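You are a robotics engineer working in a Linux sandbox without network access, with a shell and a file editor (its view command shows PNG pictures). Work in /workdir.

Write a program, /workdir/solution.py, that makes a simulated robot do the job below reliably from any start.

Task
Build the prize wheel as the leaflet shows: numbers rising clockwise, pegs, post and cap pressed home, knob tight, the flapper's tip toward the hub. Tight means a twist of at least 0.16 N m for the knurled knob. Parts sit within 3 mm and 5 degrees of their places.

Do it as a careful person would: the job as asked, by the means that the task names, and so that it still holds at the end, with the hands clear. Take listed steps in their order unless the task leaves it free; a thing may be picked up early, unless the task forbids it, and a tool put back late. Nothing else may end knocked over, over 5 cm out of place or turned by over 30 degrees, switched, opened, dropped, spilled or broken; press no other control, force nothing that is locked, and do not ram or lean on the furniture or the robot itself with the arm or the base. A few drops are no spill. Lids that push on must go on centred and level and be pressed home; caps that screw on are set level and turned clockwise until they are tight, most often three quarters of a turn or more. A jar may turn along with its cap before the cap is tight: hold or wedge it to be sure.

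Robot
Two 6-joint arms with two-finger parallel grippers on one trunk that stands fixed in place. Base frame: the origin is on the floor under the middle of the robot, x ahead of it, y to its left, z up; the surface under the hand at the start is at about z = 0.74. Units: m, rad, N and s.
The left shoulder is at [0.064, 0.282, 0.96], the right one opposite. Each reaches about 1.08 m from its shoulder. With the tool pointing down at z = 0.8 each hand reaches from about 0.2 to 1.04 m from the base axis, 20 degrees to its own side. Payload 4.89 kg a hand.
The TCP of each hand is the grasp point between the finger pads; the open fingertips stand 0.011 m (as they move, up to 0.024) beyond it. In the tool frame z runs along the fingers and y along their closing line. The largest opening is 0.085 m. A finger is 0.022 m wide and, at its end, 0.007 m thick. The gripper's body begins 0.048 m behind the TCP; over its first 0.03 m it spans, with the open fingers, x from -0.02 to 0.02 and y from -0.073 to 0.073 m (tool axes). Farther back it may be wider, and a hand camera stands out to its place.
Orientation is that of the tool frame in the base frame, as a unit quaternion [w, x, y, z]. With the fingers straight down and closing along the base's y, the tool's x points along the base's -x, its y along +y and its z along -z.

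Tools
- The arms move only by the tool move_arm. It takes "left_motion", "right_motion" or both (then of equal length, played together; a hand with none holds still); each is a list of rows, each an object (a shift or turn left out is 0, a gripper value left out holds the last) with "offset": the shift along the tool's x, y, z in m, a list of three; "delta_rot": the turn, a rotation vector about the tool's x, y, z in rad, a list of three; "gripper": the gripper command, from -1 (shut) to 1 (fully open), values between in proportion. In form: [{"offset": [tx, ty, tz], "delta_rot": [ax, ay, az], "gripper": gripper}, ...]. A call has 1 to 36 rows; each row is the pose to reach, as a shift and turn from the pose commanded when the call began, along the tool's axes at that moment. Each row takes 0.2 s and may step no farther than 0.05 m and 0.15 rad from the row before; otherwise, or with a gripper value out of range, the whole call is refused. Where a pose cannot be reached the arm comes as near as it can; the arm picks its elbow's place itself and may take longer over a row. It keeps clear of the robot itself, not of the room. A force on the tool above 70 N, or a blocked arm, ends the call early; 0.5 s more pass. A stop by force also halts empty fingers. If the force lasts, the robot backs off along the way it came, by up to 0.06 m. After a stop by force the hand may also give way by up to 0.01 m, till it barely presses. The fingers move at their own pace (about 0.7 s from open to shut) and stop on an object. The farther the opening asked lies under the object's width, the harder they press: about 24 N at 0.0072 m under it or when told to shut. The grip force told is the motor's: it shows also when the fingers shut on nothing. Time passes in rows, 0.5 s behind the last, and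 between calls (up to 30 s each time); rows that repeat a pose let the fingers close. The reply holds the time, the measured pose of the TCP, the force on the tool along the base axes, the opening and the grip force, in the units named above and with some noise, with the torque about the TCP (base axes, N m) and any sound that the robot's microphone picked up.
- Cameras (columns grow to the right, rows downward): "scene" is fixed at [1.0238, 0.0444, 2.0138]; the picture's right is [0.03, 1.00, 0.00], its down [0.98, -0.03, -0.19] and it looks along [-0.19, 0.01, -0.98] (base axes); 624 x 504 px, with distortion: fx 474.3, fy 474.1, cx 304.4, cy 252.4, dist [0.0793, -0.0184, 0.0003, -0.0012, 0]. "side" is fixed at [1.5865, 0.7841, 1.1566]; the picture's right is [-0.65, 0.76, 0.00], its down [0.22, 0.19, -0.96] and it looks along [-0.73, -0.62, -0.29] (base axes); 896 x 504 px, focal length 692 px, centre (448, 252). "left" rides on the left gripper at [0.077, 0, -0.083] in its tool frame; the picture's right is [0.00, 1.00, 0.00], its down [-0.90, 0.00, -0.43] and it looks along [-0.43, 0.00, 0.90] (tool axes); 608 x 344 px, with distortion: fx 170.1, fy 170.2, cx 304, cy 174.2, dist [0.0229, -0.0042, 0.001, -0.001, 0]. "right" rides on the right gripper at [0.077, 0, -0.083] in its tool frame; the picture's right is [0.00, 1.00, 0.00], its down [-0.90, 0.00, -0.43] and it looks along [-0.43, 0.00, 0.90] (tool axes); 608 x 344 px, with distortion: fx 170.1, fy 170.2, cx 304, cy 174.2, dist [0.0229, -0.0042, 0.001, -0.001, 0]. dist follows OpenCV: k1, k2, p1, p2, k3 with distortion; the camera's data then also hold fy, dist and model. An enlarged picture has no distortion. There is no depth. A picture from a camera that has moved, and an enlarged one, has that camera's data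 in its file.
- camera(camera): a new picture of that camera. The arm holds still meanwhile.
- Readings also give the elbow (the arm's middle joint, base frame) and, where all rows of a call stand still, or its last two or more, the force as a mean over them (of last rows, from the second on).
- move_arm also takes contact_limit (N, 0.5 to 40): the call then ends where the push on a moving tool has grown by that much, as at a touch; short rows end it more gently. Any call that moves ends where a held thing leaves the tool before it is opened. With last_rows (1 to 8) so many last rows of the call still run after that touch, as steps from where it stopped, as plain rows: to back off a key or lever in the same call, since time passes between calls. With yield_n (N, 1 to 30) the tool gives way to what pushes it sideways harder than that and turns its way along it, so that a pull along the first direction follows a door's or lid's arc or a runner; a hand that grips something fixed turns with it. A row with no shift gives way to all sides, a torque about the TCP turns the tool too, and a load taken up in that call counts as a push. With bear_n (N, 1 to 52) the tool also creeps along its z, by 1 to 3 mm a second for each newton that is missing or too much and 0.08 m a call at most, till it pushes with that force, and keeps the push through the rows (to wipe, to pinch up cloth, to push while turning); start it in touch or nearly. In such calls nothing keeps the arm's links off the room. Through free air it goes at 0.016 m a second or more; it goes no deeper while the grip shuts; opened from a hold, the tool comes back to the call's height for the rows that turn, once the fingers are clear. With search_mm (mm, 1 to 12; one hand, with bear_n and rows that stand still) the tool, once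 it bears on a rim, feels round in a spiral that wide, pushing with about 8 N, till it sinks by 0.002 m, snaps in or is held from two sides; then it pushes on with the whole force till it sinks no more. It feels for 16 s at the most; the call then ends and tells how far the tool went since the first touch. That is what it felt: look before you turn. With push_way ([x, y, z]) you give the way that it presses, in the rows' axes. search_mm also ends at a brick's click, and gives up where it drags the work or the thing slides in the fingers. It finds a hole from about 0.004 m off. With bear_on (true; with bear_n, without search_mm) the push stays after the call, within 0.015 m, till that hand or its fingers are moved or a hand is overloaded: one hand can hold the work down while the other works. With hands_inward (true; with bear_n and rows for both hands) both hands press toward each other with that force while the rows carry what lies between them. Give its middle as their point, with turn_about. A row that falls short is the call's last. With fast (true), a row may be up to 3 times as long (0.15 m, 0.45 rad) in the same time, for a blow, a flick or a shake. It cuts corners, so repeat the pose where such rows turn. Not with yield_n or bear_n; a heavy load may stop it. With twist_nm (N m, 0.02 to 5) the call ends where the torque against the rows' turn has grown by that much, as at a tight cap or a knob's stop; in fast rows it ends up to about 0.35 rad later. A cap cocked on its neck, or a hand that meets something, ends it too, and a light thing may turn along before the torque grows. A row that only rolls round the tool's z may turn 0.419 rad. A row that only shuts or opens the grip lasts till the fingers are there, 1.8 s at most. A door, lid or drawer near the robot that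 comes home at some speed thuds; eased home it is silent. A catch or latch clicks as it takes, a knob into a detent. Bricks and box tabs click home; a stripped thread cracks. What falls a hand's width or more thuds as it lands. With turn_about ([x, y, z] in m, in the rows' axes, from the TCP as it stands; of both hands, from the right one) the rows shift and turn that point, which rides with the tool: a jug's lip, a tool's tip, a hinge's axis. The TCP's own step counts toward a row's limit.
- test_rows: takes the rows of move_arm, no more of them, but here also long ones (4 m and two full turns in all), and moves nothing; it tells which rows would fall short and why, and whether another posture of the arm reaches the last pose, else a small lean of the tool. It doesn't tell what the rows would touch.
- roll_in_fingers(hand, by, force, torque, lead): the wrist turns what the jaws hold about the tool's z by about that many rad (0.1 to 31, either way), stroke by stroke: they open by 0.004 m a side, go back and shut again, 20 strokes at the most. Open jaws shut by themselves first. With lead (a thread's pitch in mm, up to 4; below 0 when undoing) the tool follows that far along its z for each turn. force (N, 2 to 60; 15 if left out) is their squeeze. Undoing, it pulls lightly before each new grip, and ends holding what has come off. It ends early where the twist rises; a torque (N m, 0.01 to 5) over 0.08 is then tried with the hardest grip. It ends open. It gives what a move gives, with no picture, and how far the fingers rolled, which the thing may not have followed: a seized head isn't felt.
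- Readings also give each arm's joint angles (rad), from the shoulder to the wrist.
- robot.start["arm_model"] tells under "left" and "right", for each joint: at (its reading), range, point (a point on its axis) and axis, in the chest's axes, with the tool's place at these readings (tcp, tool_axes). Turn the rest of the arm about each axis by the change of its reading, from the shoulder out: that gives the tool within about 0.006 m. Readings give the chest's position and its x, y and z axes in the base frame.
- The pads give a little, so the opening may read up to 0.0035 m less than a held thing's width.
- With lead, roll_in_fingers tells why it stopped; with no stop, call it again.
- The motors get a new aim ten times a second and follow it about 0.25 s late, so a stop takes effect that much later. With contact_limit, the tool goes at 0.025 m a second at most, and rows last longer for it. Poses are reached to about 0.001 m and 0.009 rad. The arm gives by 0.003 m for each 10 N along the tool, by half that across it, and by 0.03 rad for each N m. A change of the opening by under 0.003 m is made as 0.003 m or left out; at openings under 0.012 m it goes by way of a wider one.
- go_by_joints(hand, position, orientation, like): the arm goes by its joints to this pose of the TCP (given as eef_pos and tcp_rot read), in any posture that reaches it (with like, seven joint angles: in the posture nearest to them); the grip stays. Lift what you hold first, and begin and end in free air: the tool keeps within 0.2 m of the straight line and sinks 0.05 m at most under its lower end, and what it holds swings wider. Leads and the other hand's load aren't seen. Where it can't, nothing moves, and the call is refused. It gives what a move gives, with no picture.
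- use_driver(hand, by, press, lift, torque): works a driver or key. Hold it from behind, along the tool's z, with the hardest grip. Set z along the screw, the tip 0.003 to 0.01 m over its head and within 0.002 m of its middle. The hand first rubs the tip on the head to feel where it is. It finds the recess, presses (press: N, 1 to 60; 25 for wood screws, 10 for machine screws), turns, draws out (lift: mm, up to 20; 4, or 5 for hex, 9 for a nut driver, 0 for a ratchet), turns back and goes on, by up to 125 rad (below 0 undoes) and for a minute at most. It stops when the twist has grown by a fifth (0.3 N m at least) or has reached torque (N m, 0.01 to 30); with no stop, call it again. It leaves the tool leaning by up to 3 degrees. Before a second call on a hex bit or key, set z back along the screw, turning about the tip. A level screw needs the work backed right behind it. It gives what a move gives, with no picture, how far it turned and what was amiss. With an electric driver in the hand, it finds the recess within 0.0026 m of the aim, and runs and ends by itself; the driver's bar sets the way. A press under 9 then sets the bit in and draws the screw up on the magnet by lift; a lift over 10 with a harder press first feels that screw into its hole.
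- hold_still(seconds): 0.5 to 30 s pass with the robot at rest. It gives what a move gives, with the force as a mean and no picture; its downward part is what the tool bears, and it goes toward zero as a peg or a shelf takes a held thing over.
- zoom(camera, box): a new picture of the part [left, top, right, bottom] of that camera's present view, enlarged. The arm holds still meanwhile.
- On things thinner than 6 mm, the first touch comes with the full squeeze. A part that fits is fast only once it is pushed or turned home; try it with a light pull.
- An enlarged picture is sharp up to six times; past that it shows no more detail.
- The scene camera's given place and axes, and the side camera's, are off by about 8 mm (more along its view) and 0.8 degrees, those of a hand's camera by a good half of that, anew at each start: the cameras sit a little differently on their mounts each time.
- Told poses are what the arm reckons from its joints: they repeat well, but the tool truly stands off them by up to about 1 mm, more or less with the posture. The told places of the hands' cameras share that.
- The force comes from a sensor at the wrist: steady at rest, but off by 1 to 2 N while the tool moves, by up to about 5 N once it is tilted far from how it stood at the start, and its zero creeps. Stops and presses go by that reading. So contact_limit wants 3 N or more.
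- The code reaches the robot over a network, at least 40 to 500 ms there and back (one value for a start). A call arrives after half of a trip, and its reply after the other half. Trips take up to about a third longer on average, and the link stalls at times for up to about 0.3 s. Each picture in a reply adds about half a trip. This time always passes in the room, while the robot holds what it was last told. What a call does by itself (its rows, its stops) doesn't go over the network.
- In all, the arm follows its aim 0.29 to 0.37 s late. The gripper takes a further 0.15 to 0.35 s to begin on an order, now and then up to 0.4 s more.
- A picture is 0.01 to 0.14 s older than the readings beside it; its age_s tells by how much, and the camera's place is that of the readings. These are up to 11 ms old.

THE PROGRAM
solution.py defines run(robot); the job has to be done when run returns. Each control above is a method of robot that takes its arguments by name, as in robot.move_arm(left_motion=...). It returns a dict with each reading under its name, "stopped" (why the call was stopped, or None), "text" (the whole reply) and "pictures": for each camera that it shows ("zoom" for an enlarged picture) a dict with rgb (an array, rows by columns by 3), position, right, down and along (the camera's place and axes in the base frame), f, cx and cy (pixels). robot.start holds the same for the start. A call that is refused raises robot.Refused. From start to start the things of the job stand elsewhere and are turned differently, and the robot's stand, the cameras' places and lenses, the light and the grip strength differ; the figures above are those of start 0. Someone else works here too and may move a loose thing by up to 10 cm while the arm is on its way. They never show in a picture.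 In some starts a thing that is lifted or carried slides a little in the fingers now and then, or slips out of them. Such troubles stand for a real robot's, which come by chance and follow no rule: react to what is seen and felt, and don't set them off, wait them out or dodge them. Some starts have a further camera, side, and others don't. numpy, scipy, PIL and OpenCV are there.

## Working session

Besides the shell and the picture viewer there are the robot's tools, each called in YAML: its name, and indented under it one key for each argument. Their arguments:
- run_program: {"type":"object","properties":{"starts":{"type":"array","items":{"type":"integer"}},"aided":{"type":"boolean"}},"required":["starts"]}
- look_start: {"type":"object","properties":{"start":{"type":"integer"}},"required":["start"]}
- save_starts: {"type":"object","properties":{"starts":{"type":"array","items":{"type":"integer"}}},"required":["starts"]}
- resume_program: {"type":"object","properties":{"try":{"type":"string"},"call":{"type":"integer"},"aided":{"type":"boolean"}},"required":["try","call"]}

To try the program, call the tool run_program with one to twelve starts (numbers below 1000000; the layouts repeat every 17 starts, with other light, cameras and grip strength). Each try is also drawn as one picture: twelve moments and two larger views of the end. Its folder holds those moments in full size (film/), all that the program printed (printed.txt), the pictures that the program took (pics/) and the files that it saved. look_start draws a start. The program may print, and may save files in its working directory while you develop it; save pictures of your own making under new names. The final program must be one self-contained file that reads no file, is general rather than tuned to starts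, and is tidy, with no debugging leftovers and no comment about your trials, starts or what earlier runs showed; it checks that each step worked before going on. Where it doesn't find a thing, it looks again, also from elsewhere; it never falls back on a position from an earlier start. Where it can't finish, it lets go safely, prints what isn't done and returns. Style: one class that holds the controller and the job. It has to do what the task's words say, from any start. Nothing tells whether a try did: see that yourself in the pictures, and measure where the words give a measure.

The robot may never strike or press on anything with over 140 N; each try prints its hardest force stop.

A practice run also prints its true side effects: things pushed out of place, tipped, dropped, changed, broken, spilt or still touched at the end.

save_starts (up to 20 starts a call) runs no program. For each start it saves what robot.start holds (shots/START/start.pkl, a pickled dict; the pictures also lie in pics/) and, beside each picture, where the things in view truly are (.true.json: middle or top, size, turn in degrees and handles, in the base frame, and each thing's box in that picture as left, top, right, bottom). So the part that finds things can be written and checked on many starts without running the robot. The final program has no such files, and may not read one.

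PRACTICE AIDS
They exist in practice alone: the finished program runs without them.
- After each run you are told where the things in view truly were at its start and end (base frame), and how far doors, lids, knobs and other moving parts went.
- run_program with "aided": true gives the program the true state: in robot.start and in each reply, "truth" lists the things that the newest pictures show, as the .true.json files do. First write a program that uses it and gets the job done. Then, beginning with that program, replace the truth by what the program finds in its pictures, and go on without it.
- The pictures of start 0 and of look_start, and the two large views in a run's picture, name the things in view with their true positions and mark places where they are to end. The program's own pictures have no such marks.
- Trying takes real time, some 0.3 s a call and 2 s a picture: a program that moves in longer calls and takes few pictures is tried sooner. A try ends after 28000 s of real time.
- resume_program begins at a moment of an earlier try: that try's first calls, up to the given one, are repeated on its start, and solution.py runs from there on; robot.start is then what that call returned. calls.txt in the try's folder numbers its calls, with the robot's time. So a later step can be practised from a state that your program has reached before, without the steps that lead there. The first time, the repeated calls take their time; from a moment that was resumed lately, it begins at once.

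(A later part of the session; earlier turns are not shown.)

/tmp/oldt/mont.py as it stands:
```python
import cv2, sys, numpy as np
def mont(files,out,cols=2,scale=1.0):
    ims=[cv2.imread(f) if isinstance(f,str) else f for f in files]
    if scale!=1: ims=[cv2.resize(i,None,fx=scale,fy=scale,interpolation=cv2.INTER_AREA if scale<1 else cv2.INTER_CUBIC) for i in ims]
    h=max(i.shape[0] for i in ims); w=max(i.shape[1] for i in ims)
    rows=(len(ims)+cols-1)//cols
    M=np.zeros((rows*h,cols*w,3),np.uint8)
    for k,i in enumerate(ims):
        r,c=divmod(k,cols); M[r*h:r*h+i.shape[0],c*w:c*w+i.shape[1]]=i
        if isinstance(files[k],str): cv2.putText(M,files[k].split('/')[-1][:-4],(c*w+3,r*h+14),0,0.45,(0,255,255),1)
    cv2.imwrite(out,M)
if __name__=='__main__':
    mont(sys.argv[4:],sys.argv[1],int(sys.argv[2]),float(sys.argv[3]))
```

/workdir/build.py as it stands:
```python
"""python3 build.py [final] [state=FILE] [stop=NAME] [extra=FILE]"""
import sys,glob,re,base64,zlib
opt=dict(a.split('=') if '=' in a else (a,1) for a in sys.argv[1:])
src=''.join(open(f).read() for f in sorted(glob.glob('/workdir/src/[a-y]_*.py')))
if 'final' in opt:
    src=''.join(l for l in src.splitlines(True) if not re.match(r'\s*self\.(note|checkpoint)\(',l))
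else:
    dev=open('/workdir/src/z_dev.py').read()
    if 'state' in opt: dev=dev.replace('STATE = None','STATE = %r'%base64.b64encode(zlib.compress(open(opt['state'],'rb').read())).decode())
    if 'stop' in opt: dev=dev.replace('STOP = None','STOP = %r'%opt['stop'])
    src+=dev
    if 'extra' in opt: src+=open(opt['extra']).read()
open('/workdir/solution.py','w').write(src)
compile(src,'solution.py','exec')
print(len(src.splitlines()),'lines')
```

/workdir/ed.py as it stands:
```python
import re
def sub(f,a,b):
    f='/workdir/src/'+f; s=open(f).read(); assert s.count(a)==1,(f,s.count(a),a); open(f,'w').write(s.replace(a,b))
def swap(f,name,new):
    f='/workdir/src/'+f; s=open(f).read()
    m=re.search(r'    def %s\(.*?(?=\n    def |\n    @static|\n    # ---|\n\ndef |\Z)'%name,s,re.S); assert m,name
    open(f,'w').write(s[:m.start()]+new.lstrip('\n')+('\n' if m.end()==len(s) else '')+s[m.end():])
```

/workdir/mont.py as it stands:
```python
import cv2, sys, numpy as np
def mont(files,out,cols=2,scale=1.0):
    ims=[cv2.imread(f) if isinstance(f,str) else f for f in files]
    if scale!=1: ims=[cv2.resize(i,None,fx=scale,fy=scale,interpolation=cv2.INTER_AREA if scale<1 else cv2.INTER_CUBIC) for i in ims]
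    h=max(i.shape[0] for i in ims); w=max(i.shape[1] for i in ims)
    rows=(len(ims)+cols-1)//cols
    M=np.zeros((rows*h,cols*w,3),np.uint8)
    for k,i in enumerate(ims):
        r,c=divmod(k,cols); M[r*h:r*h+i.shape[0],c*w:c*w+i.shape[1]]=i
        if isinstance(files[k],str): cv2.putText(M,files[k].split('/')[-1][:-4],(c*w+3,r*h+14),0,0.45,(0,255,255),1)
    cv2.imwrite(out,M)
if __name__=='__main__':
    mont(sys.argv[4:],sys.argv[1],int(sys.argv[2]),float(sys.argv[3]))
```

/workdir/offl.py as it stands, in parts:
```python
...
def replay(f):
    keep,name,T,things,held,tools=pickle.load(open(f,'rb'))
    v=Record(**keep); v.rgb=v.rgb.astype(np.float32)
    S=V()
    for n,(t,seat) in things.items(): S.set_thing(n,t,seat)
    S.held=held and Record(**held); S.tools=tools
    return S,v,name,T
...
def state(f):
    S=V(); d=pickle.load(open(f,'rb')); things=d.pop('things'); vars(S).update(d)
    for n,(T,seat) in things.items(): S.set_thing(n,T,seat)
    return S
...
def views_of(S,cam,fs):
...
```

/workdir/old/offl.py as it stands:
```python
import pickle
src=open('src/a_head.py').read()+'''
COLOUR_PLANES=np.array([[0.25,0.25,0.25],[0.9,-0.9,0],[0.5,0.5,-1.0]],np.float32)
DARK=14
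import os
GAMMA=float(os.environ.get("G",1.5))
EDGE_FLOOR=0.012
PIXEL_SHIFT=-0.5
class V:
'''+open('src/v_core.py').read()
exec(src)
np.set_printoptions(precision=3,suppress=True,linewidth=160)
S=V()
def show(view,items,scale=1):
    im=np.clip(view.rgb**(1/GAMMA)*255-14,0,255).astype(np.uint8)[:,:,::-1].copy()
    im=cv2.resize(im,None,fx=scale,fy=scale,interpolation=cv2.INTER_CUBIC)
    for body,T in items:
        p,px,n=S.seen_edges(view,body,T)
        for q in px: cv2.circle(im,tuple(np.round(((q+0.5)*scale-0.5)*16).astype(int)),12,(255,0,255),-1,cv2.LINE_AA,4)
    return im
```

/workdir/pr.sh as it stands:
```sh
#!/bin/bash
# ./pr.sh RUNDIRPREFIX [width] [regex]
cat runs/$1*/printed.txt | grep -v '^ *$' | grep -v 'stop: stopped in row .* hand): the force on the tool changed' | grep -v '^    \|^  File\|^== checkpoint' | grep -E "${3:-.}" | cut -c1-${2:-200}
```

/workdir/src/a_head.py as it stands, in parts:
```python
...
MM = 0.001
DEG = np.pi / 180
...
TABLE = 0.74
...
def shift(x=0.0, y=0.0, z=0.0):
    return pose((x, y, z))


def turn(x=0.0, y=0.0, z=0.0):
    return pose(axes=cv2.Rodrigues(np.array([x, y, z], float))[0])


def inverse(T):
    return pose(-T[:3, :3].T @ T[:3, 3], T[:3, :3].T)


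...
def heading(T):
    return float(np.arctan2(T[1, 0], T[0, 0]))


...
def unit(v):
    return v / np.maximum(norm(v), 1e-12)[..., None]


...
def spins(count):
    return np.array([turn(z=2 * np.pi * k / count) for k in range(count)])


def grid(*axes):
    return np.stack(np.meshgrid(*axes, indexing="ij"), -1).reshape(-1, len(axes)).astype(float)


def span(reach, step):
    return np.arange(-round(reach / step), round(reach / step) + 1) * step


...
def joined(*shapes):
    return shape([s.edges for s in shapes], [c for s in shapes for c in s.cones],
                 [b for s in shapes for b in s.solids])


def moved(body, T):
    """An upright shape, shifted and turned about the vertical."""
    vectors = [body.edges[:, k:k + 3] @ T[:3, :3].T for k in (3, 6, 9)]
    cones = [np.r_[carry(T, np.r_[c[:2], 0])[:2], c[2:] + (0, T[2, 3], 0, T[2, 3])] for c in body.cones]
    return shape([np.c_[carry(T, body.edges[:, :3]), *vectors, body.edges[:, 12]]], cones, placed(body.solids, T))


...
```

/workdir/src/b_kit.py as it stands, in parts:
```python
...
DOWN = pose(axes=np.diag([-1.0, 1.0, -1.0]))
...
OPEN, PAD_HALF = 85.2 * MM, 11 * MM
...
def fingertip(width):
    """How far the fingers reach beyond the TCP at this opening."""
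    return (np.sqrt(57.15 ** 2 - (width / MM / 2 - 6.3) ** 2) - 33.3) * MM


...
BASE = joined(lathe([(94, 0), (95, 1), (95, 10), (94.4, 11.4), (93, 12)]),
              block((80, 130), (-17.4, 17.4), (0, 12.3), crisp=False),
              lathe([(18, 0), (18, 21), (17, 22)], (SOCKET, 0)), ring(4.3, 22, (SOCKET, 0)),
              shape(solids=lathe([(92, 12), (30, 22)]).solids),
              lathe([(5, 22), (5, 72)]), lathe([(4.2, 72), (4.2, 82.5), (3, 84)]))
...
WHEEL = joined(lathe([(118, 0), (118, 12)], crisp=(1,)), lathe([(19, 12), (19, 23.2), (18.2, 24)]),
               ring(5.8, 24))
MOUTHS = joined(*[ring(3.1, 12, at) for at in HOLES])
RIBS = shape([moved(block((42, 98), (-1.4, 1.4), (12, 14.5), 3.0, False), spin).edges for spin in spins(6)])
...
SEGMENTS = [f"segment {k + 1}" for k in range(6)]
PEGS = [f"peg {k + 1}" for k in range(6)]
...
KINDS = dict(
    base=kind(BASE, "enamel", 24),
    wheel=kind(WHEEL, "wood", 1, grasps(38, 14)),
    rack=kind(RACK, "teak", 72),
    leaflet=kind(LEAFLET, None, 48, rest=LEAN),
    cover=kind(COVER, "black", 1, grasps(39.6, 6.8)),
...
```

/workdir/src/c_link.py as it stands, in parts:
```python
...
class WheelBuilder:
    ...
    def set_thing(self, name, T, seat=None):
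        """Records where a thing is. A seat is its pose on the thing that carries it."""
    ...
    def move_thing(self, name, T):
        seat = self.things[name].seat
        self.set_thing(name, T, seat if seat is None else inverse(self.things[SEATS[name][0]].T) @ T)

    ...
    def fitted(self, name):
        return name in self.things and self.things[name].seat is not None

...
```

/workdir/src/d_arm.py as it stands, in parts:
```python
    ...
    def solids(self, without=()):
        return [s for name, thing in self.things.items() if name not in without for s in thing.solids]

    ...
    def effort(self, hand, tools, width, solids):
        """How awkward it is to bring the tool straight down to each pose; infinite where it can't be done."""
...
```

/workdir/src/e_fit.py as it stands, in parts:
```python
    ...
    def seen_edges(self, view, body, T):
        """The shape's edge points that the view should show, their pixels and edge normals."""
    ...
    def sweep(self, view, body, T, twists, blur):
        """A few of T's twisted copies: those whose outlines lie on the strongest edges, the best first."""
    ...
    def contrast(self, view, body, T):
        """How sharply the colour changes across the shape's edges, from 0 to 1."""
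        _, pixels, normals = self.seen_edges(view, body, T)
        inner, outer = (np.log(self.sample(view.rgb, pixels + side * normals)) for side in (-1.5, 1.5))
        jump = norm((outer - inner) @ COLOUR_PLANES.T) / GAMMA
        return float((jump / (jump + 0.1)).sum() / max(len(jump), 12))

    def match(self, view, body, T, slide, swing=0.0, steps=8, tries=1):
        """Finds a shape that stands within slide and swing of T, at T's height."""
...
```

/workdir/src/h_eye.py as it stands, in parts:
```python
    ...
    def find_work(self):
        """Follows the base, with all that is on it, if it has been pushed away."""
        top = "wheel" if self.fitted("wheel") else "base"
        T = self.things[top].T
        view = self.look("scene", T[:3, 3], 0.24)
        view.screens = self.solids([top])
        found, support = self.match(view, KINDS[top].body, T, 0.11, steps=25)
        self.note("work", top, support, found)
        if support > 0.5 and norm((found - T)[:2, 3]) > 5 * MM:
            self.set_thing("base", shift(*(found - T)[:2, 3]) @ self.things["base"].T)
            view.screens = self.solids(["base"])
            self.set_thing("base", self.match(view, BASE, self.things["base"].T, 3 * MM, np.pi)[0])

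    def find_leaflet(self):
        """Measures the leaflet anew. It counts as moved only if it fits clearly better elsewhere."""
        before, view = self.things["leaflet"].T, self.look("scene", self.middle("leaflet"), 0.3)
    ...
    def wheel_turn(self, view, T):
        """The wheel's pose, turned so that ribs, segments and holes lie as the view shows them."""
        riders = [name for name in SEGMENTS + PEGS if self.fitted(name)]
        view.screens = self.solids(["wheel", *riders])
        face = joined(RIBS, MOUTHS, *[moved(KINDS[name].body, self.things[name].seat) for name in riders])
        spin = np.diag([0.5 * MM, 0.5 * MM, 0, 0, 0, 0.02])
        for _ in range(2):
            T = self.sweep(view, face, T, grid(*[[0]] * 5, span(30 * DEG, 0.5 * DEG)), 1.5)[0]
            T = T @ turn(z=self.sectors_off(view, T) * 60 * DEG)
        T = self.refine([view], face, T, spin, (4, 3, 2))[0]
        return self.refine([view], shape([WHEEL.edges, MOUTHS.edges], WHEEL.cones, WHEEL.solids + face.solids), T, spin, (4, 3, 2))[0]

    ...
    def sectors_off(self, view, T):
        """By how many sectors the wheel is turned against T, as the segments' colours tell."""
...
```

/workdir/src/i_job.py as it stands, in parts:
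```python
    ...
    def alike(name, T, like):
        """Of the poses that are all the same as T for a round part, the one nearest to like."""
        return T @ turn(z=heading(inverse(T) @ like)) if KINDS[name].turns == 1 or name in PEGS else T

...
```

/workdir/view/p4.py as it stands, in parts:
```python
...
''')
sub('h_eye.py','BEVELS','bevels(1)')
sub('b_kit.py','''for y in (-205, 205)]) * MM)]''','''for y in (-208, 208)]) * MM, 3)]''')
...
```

View /workdir/runs/055_start250/film.png

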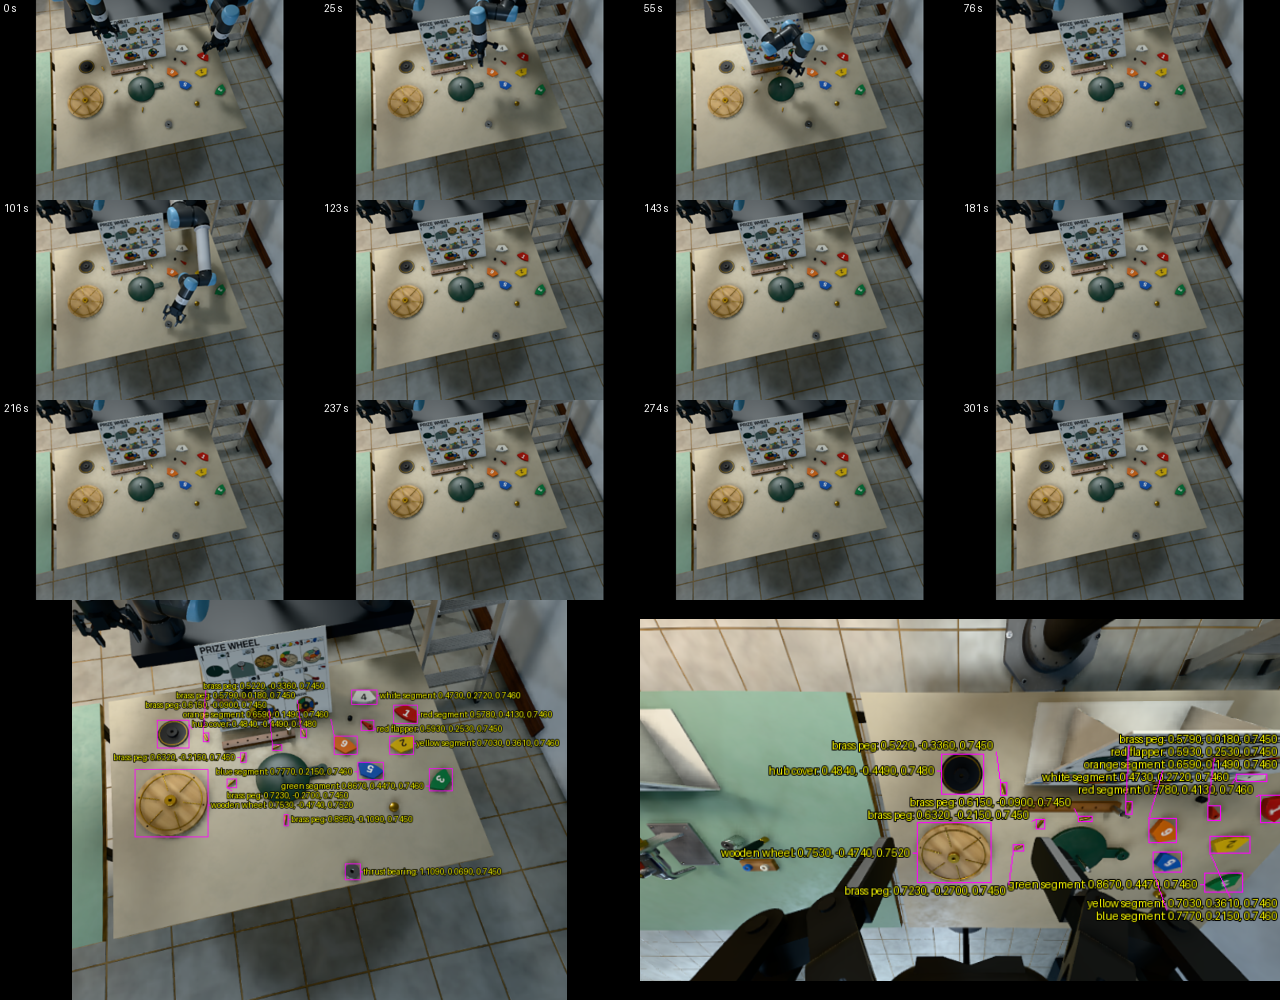

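```bash
cd /workdir && ./pr.sh 055_start253 150 'wheel|Setback|DROP|plan|turned' | tail -75; cat > /tmp/t_reach.py <<'EOF'
from offl import *
S=state('runs/055_start250/state0174.pkl')
for n in list(S.things):
    if n!='bearing': S.things.pop(n)
for tilt in (47,56,62,66,70):
    best=0
    for r in np.arange(1.0,1.12,0.005):
        p=np.array([0.06,0.42])+r*unit(np.array([1.049,-0.351]))
        tips=np.vstack([shift(*p,TABLE+0.01)@spins(72)@DOWN@turn(y=s*tilt*DEG)@shift(PAD_HALF*s,0,-fingertip(0)) for s in (-1,1)])
        c=S.effort('left',tips,0,[])
        if np.isfinite(c).any(): best=r; cc=c.min()
    print(tilt,best,cc)
EOF
PYTHONPATH=. python3 /tmp/t_reach.py
```

```text
[316 540s] plan peg 2 right  tilt 45 w10 cost 0.3 turn 0 
[325 560s] locate wheel 0.9098 (740.7 -189.1 32.1 h101.2 t0.0) v067
[334 573s] locate wheel 0.9089 (741.1 -189.4 32.1 h100.7 t0.0) v069
[335 573s] plan peg 4 left  tilt 45 w10 cost 0.5 turn 0 
[345 596s] locate wheel 0.9537 (739.6 -189.9 32.1 h100.8 t0.0) v072
[353 607s] locate wheel 0.9524 (739.2 -190.3 32.0 h100.8 t0.0) v074
[354 607s] plan peg 5 right  tilt 45 w10 cost 1.4 turn 0 
[362 626s] DROP peg 5 (561.3 -437.5 55.1 h117.9 t90.0)
Setback: the peg 5 slipped out of the fingers.
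[368 636s] work wheel 0.9277 (739.9 -190.3 32.0 h100.8 t0.0)
[379 636s] plan peg 5 right  tilt 45 w10 cost 1.8 turn 0 
[388 666s] locate wheel 0.9237 (740.2 -191.5 32.1 h100.4 t0.0) v079
[397 679s] locate wheel 0.9419 (740.3 -191.3 32.1 h100.7 t0.0) v081
[398 679s] plan peg 6 right  tilt 20 w10 cost 3.8 turn 0 [0.57 0.18]
[400 685s] plan peg 6 left  tilt 0 w10 cost 3.8 turn 0 [0.59 0.26]
[413 716s] plan peg 6 left  tilt 45 w10 cost 1.3 turn 120 
[416 723s] locate wheel 0.9142 (740.4 -190.3 31.8 h100.6 t0.0) v087
[421 735s] turned [0.5 0.4 0.1] [-0.06, -0.02, 0.0]
[424 738s] locate wheel 0.918 (740.4 -189.7 31.5 h-139.6 t0.0) v088
[424 738s] plan peg 6 left  tilt 45 w10 cost 0.1 turn 0 
[434 759s] locate wheel 0.8693 (740.2 -191.0 31.7 h-139.6 t0.0) v090
[442 771s] locate wheel 0.8608 (739.6 -190.8 31.7 h-139.7 t0.0) v092
[446 781s] locate wheel 0.9583 (739.9 -190.3 31.5 h-139.8 t0.0) v094
[458 796s] locate wheel 0.9288 (739.3 -190.5 31.4 h-139.9 t0.0) v096
[461 798s] locate wheel 0.9339 (739.6 -189.7 31.3 h-139.7 t0.0) v098
[473 813s] locate wheel 0.9407 (739.6 -189.4 31.3 h-139.9 t0.0) v100
[476 816s] locate wheel 0.9629 (740.4 -190.5 31.5 h-140.1 t0.0) v102
[494 858s] locate wheel 0.9305 (741.4 -190.3 31.6 h-140.6 t0.0) v104
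[497 860s] locate wheel 0.9114 (740.7 -190.9 31.4 h-139.8 t0.0) v106
[509 875s] locate wheel 0.894 (740.6 -191.1 31.3 h-139.8 t0.0) v108
[512 878s] locate wheel 0.8707 (741.1 -189.4 31.3 h-140.0 t0.0) v110
[524 892s] locate wheel 0.8769 (740.4 -189.0 31.2 h-139.8 t0.0) v112
[527 896s] locate wheel 0.9074 (739.7 -189.9 31.2 h-140.0 t0.0) v114
[539 910s] locate wheel 0.9291 (739.9 -191.2 31.2 h-140.2 t0.0) v116
[542 913s] locate wheel 0.9421 (739.8 -190.5 31.3 h-140.1 t0.0) v118
[550 917s] locate wheel 0.9367 (739.9 -190.7 31.3 h-140.2 t0.0) v125
[554 927s] turned [ 0.  -1.3 -1. ] [0.13, -0.01, 0.01]
[557 931s] locate wheel 0.9098 (739.9 -190.3 31.3 h-60.7 t0.0) v126
[559 935s] locate wheel 0.9418 (739.5 -190.5 31.3 h-60.7 t0.0) v127
[565 935s] plan cover right  tilt 0 w40 cost 0.0 turn 0 
[573 951s] locate wheel 1 (739.6 -190.6 31.4 h-60.8 t0.0) v135
[579 959s] locate wheel 1 (739.5 -190.6 31.4 h-60.7 t0.0) v137
[580 959s] plan knob right  tilt -12 w33 cost 0.2 turn 0 
[588 971s] locate wheel 0.931 (739.6 -190.3 31.4 h-60.7 t0.0) v140
[594 978s] locate wheel 1 (739.5 -190.5 31.6 h-60.7 t0.0) v142
[597 981s] locate wheel 0.9884 (739.8 -190.3 31.4 h-60.7 t0.0) v144
[608 1161s] locate wheel 1 (739.5 -190.5 31.3 h-60.8 t0.0) v146
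[616 1171s] locate wheel 1 (739.6 -190.5 31.3 h-60.7 t0.0) v148
[617 1171s] plan post left  tilt 0 w16 cost 0.0 turn 0 
[626 1190s] locate wheel 0.9283 (739.4 -191.4 31.2 h-60.4 t0.0) v152
[633 1198s] locate wheel 0.9398 (739.4 -191.2 31.2 h-60.4 t0.0) v155
[636 1200s] locate wheel 0.9291 (739.2 -191.1 31.1 h-60.4 t0.0) v157
[648 1214s] locate wheel 0.9364 (739.3 -191.0 31.0 h-60.5 t0.0) v159
[649 1214s] plan flapper left  tilt 0 w21 cost 0.1 turn 0 
[657 1226s] locate wheel 0.9771 (739.4 -191.2 31.0 h-60.7 t0.0) v162
[666 1237s] locate wheel 0.9972 (739.4 -191.4 30.9 h-92.0 t0.0) v165
Setback: the wheel has turned by itself.
[673 1250s] work wheel 0.9668 (739.6 -190.5 31.0 h-92.0 t0.0)
[686 1264s] locate wheel 0.9691 (740.6 -191.1 31.1 h-121.0 t0.0) v167
Setback: the wheel has turned by itself.
[689 1269s] work wheel 0.9753 (739.6 -190.5 31.1 h-121.0 t0.0)
[702 1282s] locate wheel 0.9531 (739.3 -190.9 31.2 h-120.8 t0.0) v169
[706 1291s] turned [ 1.7  1.2 -0.2] [0.09, 0.03, 0.01]
[709 1294s] locate wheel 0.9921 (740.5 -191.6 31.3 h-60.5 t0.0) v170
[709 1294s] plan flapper left  tilt 0 w21 cost 1.0 turn 0 
[718 1314s] locate wheel 0.9822 (739.8 -191.3 31.3 h-60.4 t0.0) v172
[725 1323s] locate wheel 0.976 (739.6 -191.4 31.3 h-60.7 t0.0) v175
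[726 1323s] plan cap left  tilt 0 w18 cost 0.0 turn 0 
[734 1336s] locate wheel 0.9309 (739.4 -191.6 31.3 h-60.5 t0.0) v178
[741 1344s] locate wheel 0.9352 (739.1 -191.5 31.2 h-60.5 t0.0) v181
[744 1346s] locate wheel 0.9376 (739.3 -191.5 31.2 h-60.4 t0.0) v183
[754 1358s] locate wheel 0.9393 (739.4 -191.2 31.2 h-60.4 t0.0) v185
[757 1362s] locate wheel 0.8901 (739.7 -191.0 31.3 h-0.2 t0.0) v187
Setback: the wheel has turned by itself.
The prize wheel is built.Traceback (most recent call last):
  File "/tmp/t_reach.py", line 1, in <module>
    from offl import *
  File "/workdir/offl.py", line 2, in <module>
    from mont import mont
  File "/workdir/mont.py", line 1, in <module>
    import cv2, sys, numpy as np
ModuleNotFoundError: No module named 'cv2'
```

```bash
cd /workdir && ./pr.sh 055_start253 190 | sed -n '/\[648 /,$p' | head -70; cp /tmp/t_reach.py t_reach.py; python3 t_reach.py; python3 mont.py view/m.png 3 0.7 runs/055_start253/v162*.jpg runs/055_start253/v163*.jpg runs/055_start253/v164*.jpg runs/055_start253/v165*.jpg runs/055_start253/v167*.jpg runs/055_start253/v169*.jpg runs/055_start253/v170*.jpg runs/055_start253/v185*.jpg runs/055_start253/v187*.jpg
```

```text
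[648 1214s] locate wheel 0.9364 (739.3 -191.0 31.0 h-60.5 t0.0) v159
[649 1214s] inspect post 0.9179 (739.9 -48.0 22.1 h90.0 t0.1) v160 [ 0.54 -0.42  0.44 -1.9   1.54 -0.  ]
[649 1214s] plan flapper left  tilt 0 w21 cost 0.1 turn 0 
[651 1218s] locate flapper 0.9752 (844.0 55.2 -0.0 h-90.8 t0.0) v161
[653 1221s] at grasp [-0.26  0.21 -0.26  1.4  -1.42 -3.49] [0.2 1.  0.4]
[654 1223s] grip 0.0207 0.021 [0.1 0.8 0.2]
[657 1226s] locate wheel 0.9771 (739.4 -191.2 31.0 h-60.7 t0.0) v162
[658 1226s] socket base 0.8536 (735.3 -190.1 0.1 h88.2 t0.0) v163 [ 0.44  0.41 -0.09]
[660 1229s] load flapper 0.7903 (739.4 -45.9 90.5 h-95.2 t10.1) v164 [   2.57   -0.29   -7.19  -16.93 -177.14   91.55]
[661 1231s] down flapper 20.97 [-2.   3.1 -0.1] [-0.11  1.4  29.   -5.66 -0.56 -5.12]
[666 1237s] locate wheel 0.9972 (739.4 -191.4 30.9 h-92.0 t0.0) v165
Setback: the wheel has turned by itself.
[669 1244s] laid flapper 8.446
[673 1250s] work wheel 0.9668 (739.6 -190.5 31.0 h-92.0 t0.0)
[674 1250s] locate leaflet 0.9921 (511.3 -169.1 -0.1 h-0.2 t61.0) v166
[686 1264s] locate wheel 0.9691 (740.6 -191.1 31.1 h-121.0 t0.0) v167
Setback: the wheel has turned by itself.
[689 1269s] work wheel 0.9753 (739.6 -190.5 31.1 h-121.0 t0.0)
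[690 1269s] locate leaflet 0.9898 (511.2 -169.3 -0.1 h-0.2 t61.0) v168
[702 1282s] locate wheel 0.9531 (739.3 -190.9 31.2 h-120.8 t0.0) v169
[704 1286s] at grasp [-0.58 -0.59  0.19 -4.46  0.3  -5.25] [ 0.4 -0.2  0.4]
[706 1291s] turned [ 1.7  1.2 -0.2] [0.09, 0.03, 0.01]
[709 1294s] locate wheel 0.9921 (740.5 -191.6 31.3 h-60.5 t0.0) v170
[709 1294s] plan flapper left  tilt 0 w21 cost 1.0 turn 0 
[712 1301s] locate flapper 0.9835 (453.5 135.6 -0.0 h5.7 t0.0) v171
[714 1307s] at grasp [ 0.56 -0.2  -0.08 -3.89 -2.2   0.44] [-0.6  0.2  0.3]
[715 1308s] grip 0.0207 0.021 [-0.3 -0.2  0.2]
[718 1314s] locate wheel 0.9822 (739.8 -191.3 31.3 h-60.4 t0.0) v172
[719 1314s] socket base 0.855 (741.6 -190.2 -0.0 h90.6 t0.0) v173 [-0.35  0.83 -0.06]
[721 1317s] load flapper 0.9047 (740.3 -48.3 82.1 h-89.7 t0.3) v174 [-0.11 -0.13 -0.03  0.06 -0.67 -4.98]
[722 1320s] down flapper -0.2855 [ 0.8 -0.3  1.6] [-0.16  0.03  7.72 -3.12 -2.61 -4.04]
[725 1323s] locate wheel 0.976 (739.6 -191.4 31.3 h-60.7 t0.0) v175
[726 1323s] inspect flapper 0.8673 (740.1 -48.5 56.4 h-90.2 t0.0) v176 [-0.17  0.21 -0.06  0.    0.   -3.37]
[726 1323s] plan cap left  tilt 0 w18 cost 0.0 turn 0 
[728 1326s] locate cap 0.9444 (561.1 21.7 -0.1 h0.0 t0.0) v177
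[730 1330s] at grasp [-0.53  0.46 -0.09  1.41 -2.45 -2.24] [ 0.1 -0.5 -0.1]
[731 1331s] grip 0.0179 0.018 [ 0.2 -0.2 -0.2]
[734 1336s] locate wheel 0.9309 (739.4 -191.6 31.3 h-60.5 t0.0) v178
[735 1336s] socket base 0.8079 (740.7 -190.7 -0.1 h90.2 t0.0) v179 [ 0.45  0.28 -0.12]
[737 1339s] load cap 1 (740.0 -48.5 82.8 h-75.0 t0.3) v180 [-0.1  -0.11 -0.18  0.12 -0.1   0.61]
[738 1341s] down cap 2.9 [0.  0.4 0.2] [-0.18  0.11 -0.11 -7.06 -3.88 -4.92]
[741 1344s] locate wheel 0.9352 (739.1 -191.5 31.2 h-60.5 t0.0) v181
[742 1344s] inspect cap 1 (739.9 -48.7 67.6 h89.8 t0.7) v182 [  0.21   0.09   1.21   2.25 -12.8   -0.  ]
[744 1346s] locate wheel 0.9376 (739.3 -191.5 31.2 h-60.4 t0.0) v183
[745 1346s] inspect cap 1 (739.9 -48.8 67.5 h89.8 t0.8) v184 [  0.15   0.07   1.14   1.11 -13.76   0.  ]
[747] heard snap cap
[747 1350s] touched cap [ 0.34 -0.55  0.32  2.81  0.36  2.29] [-0.6 -0.1 -0.6]
[749 1353s] pressed cap 12 True [ 0.64 -0.55 -0.18  0.73 -5.61  2.29] [-0.3  1.5 11.9]
[754 1358s] locate wheel 0.9393 (739.4 -191.2 31.2 h-60.4 t0.0) v185
[755 1358s] inspect cap 0.9444 (739.8 -47.9 66.7 h89.8 t0.5) v186 [ 1.07  0.13  0.32  1.96 -8.69  0.  ]
[757 1362s] locate wheel 0.8901 (739.7 -191.0 31.3 h-0.2 t0.0) v187
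Setback: the wheel has turned by itself.
The prize wheel is built.
real 1961 s, 758 calls
47 1.0699999999999985 1.5565746311351933
56 1.0799999999999983 16.542618455449695
62 1.0299999999999994 15.537847439703153
66 1.0099999999999998 15.240493675148064
70 0 15.240493675148064
```

View /workdir/view/m.png

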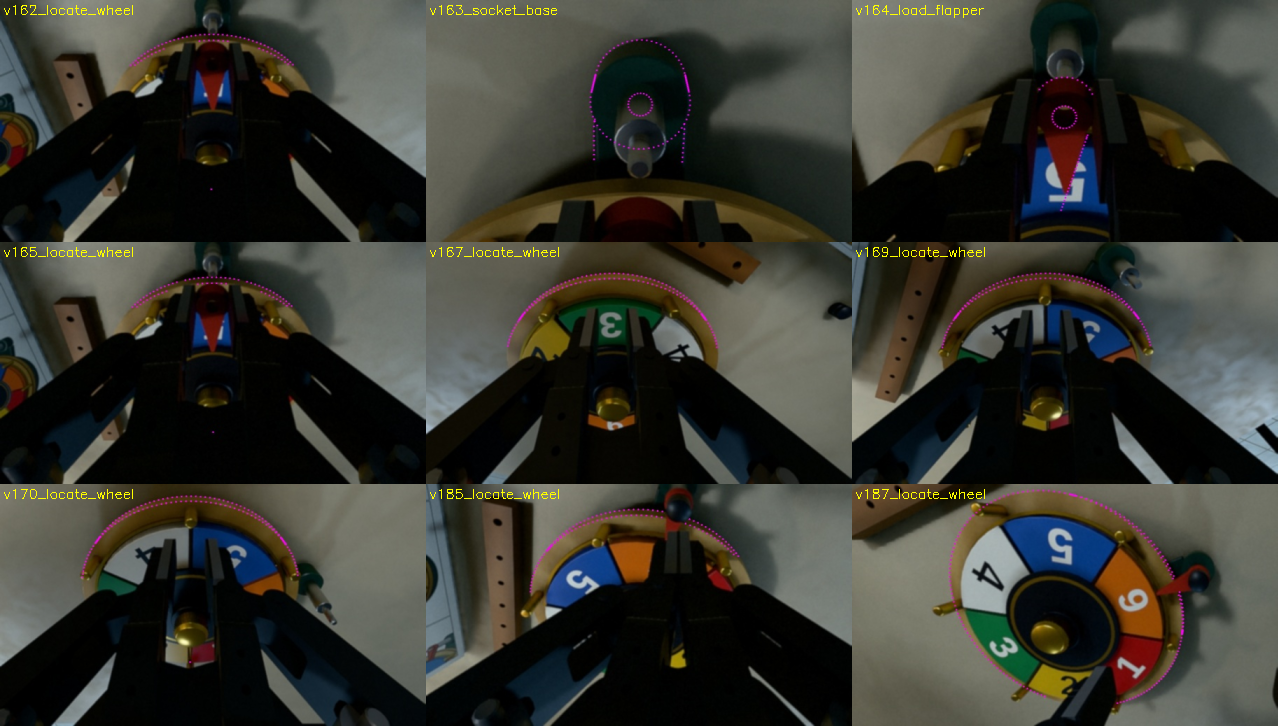

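```bash
cd /workdir && cat > t_turn.py <<'EOF'
from offl import *
import random
def stats(f,prior=None):
    S,v,name,T=replay(f)
    if not S.fitted('wheel'): return
    T0=S.things['wheel'].T
    riders=[n for n in SEGMENTS+PEGS if S.fitted(n)]
    v.screens=S.solids(['wheel',*riders])
    face=joined(RIBS,MOUTHS,*[moved(KINDS[n].body,S.things[n].seat) for n in riders])
    Tp=T@turn(z=heading(inverse(T)@T0))
    out=[]
    for a in (0,15,30,-15):
        X=Tp@turn(z=a*DEG)
        out.append('%d:%.2f'%(len(S.seen_edges(v,face,X)[0]),S.contrast(v,face,X)))
    sw=S.sweep(v,face,Tp,grid(*[[0]]*5,span(30*DEG,0.5*DEG)),1.5)
    print(f[5:36],len(riders),S.held and S.held.name,'moved %.1f'%(heading(inverse(T0)@T)/DEG),*out,'| sweep',[ '%.0f:%d:%.2f'%(heading(inverse(Tp)@X)/DEG,len(S.seen_edges(v,face,X)[0]),S.contrast(v,face,X)) for X in sw[:2]],'sect',S.sectors_off(v,T))
for f in sorted(glob.glob('runs/055_start253/v1[5-9]*_locate_wheel.pkl')): stats(f)
print()
for f in sorted(glob.glob('runs/047_start237/v*_locate_wheel.pkl')):
    S,v,n,T=replay(f)
    if abs(heading(inverse(S.things['wheel'].T)@T))>8*DEG: stats(f)
EOF
python3 t_turn.py; ./pr.sh 047_start237 150 | grep -B6 -A6 "turned by itself"
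```

```text
055_start253/v152_locate_wheel. 12 post moved 0.4 456:0.82 413:0.55 413:0.59 445:0.51 | sweep ['0:459:0.82', '2:445:0.74'] sect 0
055_start253/v155_locate_wheel. 12 None moved -0.4 550:0.81 523:0.56 450:0.62 526:0.54 | sweep ['-1:544:0.81', '1:560:0.75'] sect 0
055_start253/v157_locate_wheel. 12 None moved -0.1 511:0.84 461:0.55 547:0.58 612:0.48 | sweep ['-0:511:0.84', '2:510:0.74'] sect 0
055_start253/v159_locate_wheel. 12 None moved -0.0 526:0.84 463:0.55 550:0.57 617:0.46 | sweep ['-0:526:0.84', '2:519:0.75'] sect 0
055_start253/v162_locate_wheel. 12 flapper moved -0.2 73:0.63 1:0.02 17:0.46 1:0.02 | sweep ['-1:71:0.62', '0:75:0.61'] sect 0
055_start253/v165_locate_wheel. 12 flapper moved -31.1 69:0.62 1:0.03 47:0.43 1:0.03 | sweep ['0:71:0.62', '-1:63:0.60'] sect 0
055_start253/v167_locate_wheel. 12 None moved -29.0 465:0.54 341:0.60 369:0.73 329:0.61 | sweep ['-28:369:0.72', '-30:369:0.76'] sect 0
055_start253/v169_locate_wheel. 12 None moved 0.2 517:0.83 364:0.68 388:0.67 357:0.64 | sweep ['0:513:0.83', '-2:509:0.76'] sect 0
055_start253/v170_locate_wheel. 12 None moved -0.4 550:0.79 396:0.63 395:0.67 394:0.64 | sweep ['-1:544:0.81', '-3:541:0.72'] sect 0
055_start253/v172_locate_wheel. 12 flapper moved 0.1 76:0.64 1:0.03 18:0.43 1:0.03 | sweep ['-0:76:0.64', '-2:70:0.63'] sect 0
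055_start253/v175_locate_wheel. 12 None moved -0.4 58:0.84 196:0.52 261:0.62 196:0.47 | sweep ['-1:59:0.85', '1:59:0.85'] sect 0
055_start253/v178_locate_wheel. 12 cap moved 0.2 122:0.78 157:0.43 103:0.44 101:0.47 | sweep ['-0:122:0.78', '1:125:0.71'] sect 0
055_start253/v181_locate_wheel. 12 None moved 0.1 229:0.83 338:0.54 275:0.61 149:0.68 | sweep ['0:228:0.82', '-2:200:0.79'] sect 0
055_start253/v183_locate_wheel. 12 None moved 0.2 244:0.79 205:0.64 207:0.60 282:0.54 | sweep ['-0:244:0.79', '-2:253:0.74'] sect 0
055_start253/v185_locate_wheel. 12 None moved -0.0 252:0.78 205:0.63 208:0.59 282:0.55 | sweep ['-1:254:0.78', '1:242:0.75'] sect 0
055_start253/v187_locate_wheel. 12 None moved 60.1 1020:0.84 1127:0.50 998:0.59 1066:0.49 | sweep ['-0:1020:0.84', '2:1020:0.73'] sect 0

047_start237/v012_locate_wheel. 0 None moved 29.9 380:0.29 380:0.29 379:0.79 336:0.30 | sweep ['30:379:0.79', '-30:379:0.79'] sect 0
047_start237/v071_locate_wheel. 10 None moved -15.7 1148:0.51 1127:0.54 1189:0.47 1158:0.84 | sweep ['-15:1160:0.84', '-18:1204:0.73'] sect 0
047_start237/v120_locate_wheel. 12 None moved 22.3 1198:0.53 1198:0.53 1280:0.50 1199:0.57 | sweep ['22:1245:0.85', '20:1241:0.71'] sect 0
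047_start237/v130_locate_wheel. 12 None moved 12.2 1197:0.48 1286:0.67 1196:0.48 1189:0.55 | sweep ['12:1243:0.85', '15:1287:0.70'] sect 0
[476 770s] inspect segment 5 0.9683 (731.4 -213.3 43.5 h-96.8 t0.0) v117 [ 0.2  -0.35 -0.    0.    0.    1.42]
[477 770s] inspect segment 6 0.7698 (673.7 -168.3 43.2 h-156.7 t0.0) v118 [-0.66 -0.85 -0.35  0.    0.    3.08]
[479 773s] locate wheel 0.9034 (740.6 -140.3 31.5 h53.1 t0.0) v119
[481 776s] at grasp [ 0.4  -0.27  0.52 -3.16  5.48  0.18] [-0.1  0.  -0.2]
[484 785s] turned [0.  0.4 1.3] [-0.01, 0.01, 0.04]
[487 788s] locate wheel 0.9488 (740.7 -139.8 31.5 h-44.6 t0.0) v120
Setback: the wheel has turned by itself.
[490 794s] work wheel 0.9081 (741.1 -140.0 31.5 h-44.6 t0.0)
[491 794s] locate leaflet 0.9839 (512.5 -120.8 0.0 h0.4 t61.0) v121
[503 805s] locate wheel 0.9351 (741.3 -139.9 31.5 h-44.6 t0.0) v122
[504 805s] inspect segment 1 0.9286 (792.3 -88.3 43.5 h45.5 t0.0) v123 [-0.43  0.05  0.03  0.    0.    1.96]
[505 805s] inspect segment 2 0.9365 (812.2 -158.4 43.1 h-15.0 t0.0) v124 [ 0.23  0.04 -0.33  0.    0.   -6.77]
[506 805s] inspect segment 3 0.9683 (760.6 -210.8 43.3 h-74.8 t0.0) v125 [ 0.49 -0.21 -0.17  0.    0.   -2.55]
```

```bash
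cd /workdir && python3 - <<'EOF'
from ed import *
sub('h_eye.py','''        for _ in range(2):
            T = self.sweep(view, face, T, grid(*[[0]] * 5, span(30 * DEG, 0.5 * DEG)), 1.5)[0]
''','''        for _ in range(2 if len(self.seen_edges(view, face, T)[0]) > 150 else 0):  # a glimpse would mislead
            T = self.sweep(view, face, T, grid(*[[0]] * 5, span(30 * DEG, 0.5 * DEG)), 1.5)[0]
''')
sub('h_eye.py','''            self.set_thing("base", self.match(view, BASE, self.things["base"].T, 3 * MM, np.pi)[0])
''','''            self.set_thing("base", self.match(view, BASE, self.things["base"].T, 3 * MM, np.pi)[0])
        if support > 0.5 and top == "wheel":
            self.move_thing(top, self.things[top].T @ turn(z=heading(inverse(self.things[top].T) @ self.wheel_turn(view, found))))
''')
sub('h_eye.py','"""Follows the base, with all that is on it, if it has been pushed away."""','"""Follows the base, with all that is on it, if it has been pushed away, and sees how the wheel is turned."""')
EOF
ls runs/055_start253/pics | tail -5; cat runs/055_start253/pics/$(ls runs/055_start253/pics | grep json | tail -1); sed -n 670,676p runs/055_start253/calls.txt; ls runs/055_start253/pics | wc -l
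```

```text
807_zoom.png
808_zoom.json
808_zoom.png
810_zoom.json
810_zoom.png
{"position": [0.6961, -0.0348, 1.0054], "right": [0.3446, 0.9387, -0.0021], "down": [0.846, -0.3096, 0.4341], "along": [0.4068, -0.1514, -0.9009], "f": 332.0, "cx": 492.2, "cy": 217.6, "age_s": 0.023}670 1245.5 s move_arm
671 1247.1 s move_arm
672 1250.5 s move_arm
673 1250.7 s zoom
674 1251.0 s zoom
675 1251.7 s camera
676 1252.0 s zoom
600
```

```bash
cd /workdir && cat > t_work.py <<'EOF'
from offl import *
import re
rng=np.random.default_rng(1)
for run in sorted(glob.glob('runs/05[05]_*')):
    run=run[5:]
    fs=sorted(glob.glob(f'runs/{run}/pics/*.json'),key=lambda f:int(os.path.basename(f).split('_')[0]))
    sts=sorted(glob.glob(f'runs/{run}/state*.pkl'))
    calls=[int(m) for m in re.findall(r'\[(\d+) \d+s\] work \w+',open(f'runs/{run}/printed.txt').read())]
    idx=[k for k,f in enumerate(fs) if f.endswith('_scene.json') and k>30]
    for c,k in zip(calls,idx[-len(calls):]):
        later=[s for s in sts if int(s[-8:-4])>c]
        if not later: continue
        S=state(later[0])
        if not S.fitted('wheel'): continue
        v=views_of(S,'scene',[fs[k-2]])[0]
        T0=S.things['wheel'].T; out=[]
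        for a in (0,25,-50,130):
            S.move_thing('wheel',T0@turn(z=a*DEG))
            v.screens=S.solids(['wheel'])
            found,sup=S.match(v,WHEEL,S.things['wheel'].T,0.11,steps=25)
            out.append('%.1f'%(heading(inverse(T0)@S.wheel_turn(v,found))/DEG))
        print(run,c,sum(map(S.fitted,SEGMENTS)),'%.2f'%sup,*out,flush=True)
EOF
timeout 500 python3 t_work.py
```

```text
050_start238 124 1 0.87 -0.0 -0.0 -0.0 -0.0
050_start238 624 6 0.91 0.0 0.0 0.0 0.0
050_start239 356 6 0.91 0.3 0.3 0.3 0.3
050_start239 422 6 0.90 0.6 0.6 0.6 0.6
050_start240 418 6 0.94 0.1 0.1 0.1 0.1
050_start240 526 6 0.95 -7.2 -7.2 -7.2 -7.2
050_start241 349 6 0.93 -0.5 -0.5 -0.5 -0.5
050_start241 440 6 0.91 0.0 0.0 0.0 0.0
050_start242 349 6 0.89 -0.4 -0.4 -0.4 -0.4
050_start242 375 6 0.89 -0.3 -0.3 -0.3 -0.3
050_start242 401 6 0.91 -0.4 -0.4 -0.4 -0.4
050_start242 427 6 0.90 -0.3 -0.3 -0.3 -0.3
050_start242 453 6 0.91 -0.3 -0.3 -0.3 -0.3
050_start242 479 6 0.89 -0.3 -0.3 -0.3 -0.3
050_start242 505 6 0.90 -0.4 -0.4 -0.4 -0.4
050_start242 531 6 0.89 -0.3 -0.3 -0.3 -0.3
050_start242 563 6 0.91 -0.3 -0.3 -0.3 -0.3
050_start243 126 0 0.95 0.0 0.0 -60.0 120.0
050_start243 405 6 0.93 0.0 0.0 0.0 0.0
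050_start243 476 6 0.95 0.2 0.2 0.2 0.2
050_start244 128 2 0.89 -0.0 -0.0 -0.0 -0.0
050_start244 202 4 0.83 -0.0 -0.0 -0.0 -0.0
050_start244 239 5 0.84 0.1 0.1 0.1 0.1
050_start244 525 6 0.85 0.1 0.1 0.1 0.1
050_start244 670 6 0.91 -0.0 -0.0 -0.0 -0.0
050_start245 127 1 0.88 0.0 0.0 0.0 0.0
050_start245 209 5 0.88 0.1 0.1 0.1 0.1
050_start245 277 6 0.86 0.3 0.3 0.3 0.3
050_start245 317 6 0.88 0.0 0.0 0.0 0.0
050_start247 151 3 0.85 0.0 0.0 0.0 0.0
050_start247 295 6 0.85 0.0 0.0 0.0 0.0
050_start247 546 6 0.86 0.0 0.0 0.0 0.0
050_start249 148 2 0.89 0.1 0.1 0.1 0.1
050_start249 239 5 0.88 0.2 0.2 0.2 0.2
050_start249 317 6 0.87 -0.3 -0.3 -0.3 -0.3
050_start249 488 6 0.89 -0.2 -0.2 -0.2 -0.2
055_start251 598 6 0.93 -0.1 -0.1 -0.1 -0.1
055_start253 142 3 0.91 -0.1 -0.1 -0.1 -0.1
055_start253 163 3 0.92 -0.1 -0.1 -0.1 -0.1
055_start253 199 4 0.91 0.0 0.0 0.0 0.0
055_start253 234 5 0.93 -0.2 -0.2 -0.2 -0.2
055_start253 286 6 0.93 0.1 0.1 0.1 0.1
055_start253 368 6 0.93 -0.2 -0.2 -0.2 -0.2
055_start253 673 6 0.98 31.4 31.4 31.4 31.4
055_start253 689 6 0.97 60.3 60.3 60.3 60.3
055_start254 375 6 0.92 0.2 0.3 0.2 0.2
055_start255 404 6 0.82 0.0 0.0 0.0 0.0
055_start255 440 6 0.84 -0.1 -0.1 -0.1 -0.1
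055_start256 120 1 0.90 -0.0 -0.0 -0.0 -0.0
055_start256 496 6 0.90 -0.3 -0.3 -0.3 -0.3
055_start257 450 6 0.93 -0.1 -0.1 -0.1 -0.1
055_start258 120 2 0.90 0.3 0.3 0.3 0.3
055_start258 421 6 0.87 -0.1 -0.1 -0.1 -0.1
055_start259 625 6 0.88 0.3 0.3 0.3 0.3
055_start260 379 6 0.89 -0.6 -0.6 -0.6 -0.6
055_start260 578 6 0.92 -0.0 -0.0 -0.0 -0.0
055_start261 101 0 0.91 -0.1 -0.1 -60.1 119.9
055_start261 227 5 0.92 -0.3 -0.3 -0.3 -0.3
```

```bash
cd /workdir && python3 - <<'EOF'
from ed import *
sub('h_eye.py','self.move_thing(top, self.things[top].T @ turn(z=heading(inverse(self.things[top].T) @ self.wheel_turn(view, found))))','self.move_thing(top, self.alike(top, self.things[top].T, self.wheel_turn(view, found)))')
EOF
python3 build.py state=runs/050_start242/state0344.pkl "stop=peg 6"
```

```text
2208 lines
```

resume_program:
  try: "050_start242"
  call: 344

```text
start 242: the program ran to its end; ended at 844 s after 163 calls; force stops 0; side effects: none; picture: runs/056_start242/film.png
truly, at the start (base frame, m): thrust bearing middle [0.838, 0.269, 0.745], turned 108.0 degrees; wooden wheel middle [0.964, -0.426, 0.752], turned -37.0 degrees; red segment middle [0.999, 0.02, 0.746], turned 147.0 degrees; yellow segment middle [0.733, 0.332, 0.746], turned 89.0 degrees; green segment middle [0.987, 0.363, 0.746], turned 11.0 degrees; white segment middle [0.522, 0.197, 0.746], turned 96.0 degrees; blue segment middle [0.538, 0.331, 0.746], turned 1.0 degrees; orange segment middle [0.694, 0.094, 0.746], turned 75.0 degrees; hub cover middle [0.707, -0.469, 0.748], turned 95.0 degrees; red flapper middle [0.604, -0.012, 0.745], turned 180.0 degrees; brass peg middle [0.665, -0.068, 0.745], turned -98.0 degrees; brass peg middle [0.751, -0.353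, 0.745], turned -67.0 degrees; brass peg middle [0.914, -0.071, 0.745], turned 105.0 degrees; brass peg middle [0.702, -0.293, 0.745], turned 158.0 degrees; brass peg middle [0.431, -0.411, 0.745], turned 151.0 degrees; brass peg middle [0.83, 0.078, 0.745], turned 52.0 degrees
truly, at the end (base frame, m): wooden wheel middle [0.815, -0.16, 0.784], turned -44.0 degrees; red segment middle [0.884, -0.14, 0.79], turned 106.0 degrees; yellow segment middle [0.867, -0.21, 0.79], turned 46.0 degrees; green segment middle [0.797, -0.23, 0.79], turned -14.0 degrees; white segment middle [0.745, -0.179, 0.79], turned -74.0 degrees; blue segment middle [0.763, -0.11, 0.79], turned -134.0 degrees; orange segment middle [0.832, -0.09, 0.79], turned 166.0 degrees; hub cover middle [0.707, -0.469, 0.748], turned 95.0 degrees; red flapper middle [0.604, -0.012, 0.745], turned 180.0 degrees; brass peg middle [0.785, -0.055, 0.797], turned 168.0 degrees; brass peg middle [0.89, -0.082, 0.796], turned -1.0 degrees; brass peg middle [0.739, -0.236, 0.798], turned -108.0 degrees; brass peg middle [0.92, -0.187, 0.796], turned 55.0 degrees; brass peg middle [0.844, -0.265, 0.797], turned -127.0 degrees; brass peg middle [0.708, -0.134, 0.797], turned -145.0 degrees; knurled knob middle [0.902, 0.137, 0.749], turned -26.0 degrees
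58.7 31.2 h46.2 t0.0) v100
[499 834s] load peg 6 0.858 (784.8 -53.9 49.5 h-88.7 t1.7) v101 [ 0.98 -0.25  0.73  0.02 -0.1  -7.78]
   stop: stopped in row 2 (left hand): the force on the tool changed by as much as was asked; the commanded pose now li
[500 836s] down peg 6 2.828 [ 0.9 -1.6  2.2] [ 0.59  0.44 10.79 -1.72  0.16 -2.88]
[501 838s] borne peg 6 0.3736 [ 0.2 -1.6  7.4]
[506 843s] locate wheel 0.844 (815.2 -158.9 31.1 h45.9 t0.0) v102
[507 843s] inspect peg 6 0.8727 (785.2 -55.3 37.5 h45.9 t0.5) v103 [-0.97 -0.85  4.41  5.19  7.12 -0.  ]
== checkpoint 507 real 389
real 389 s, 507 calls
```

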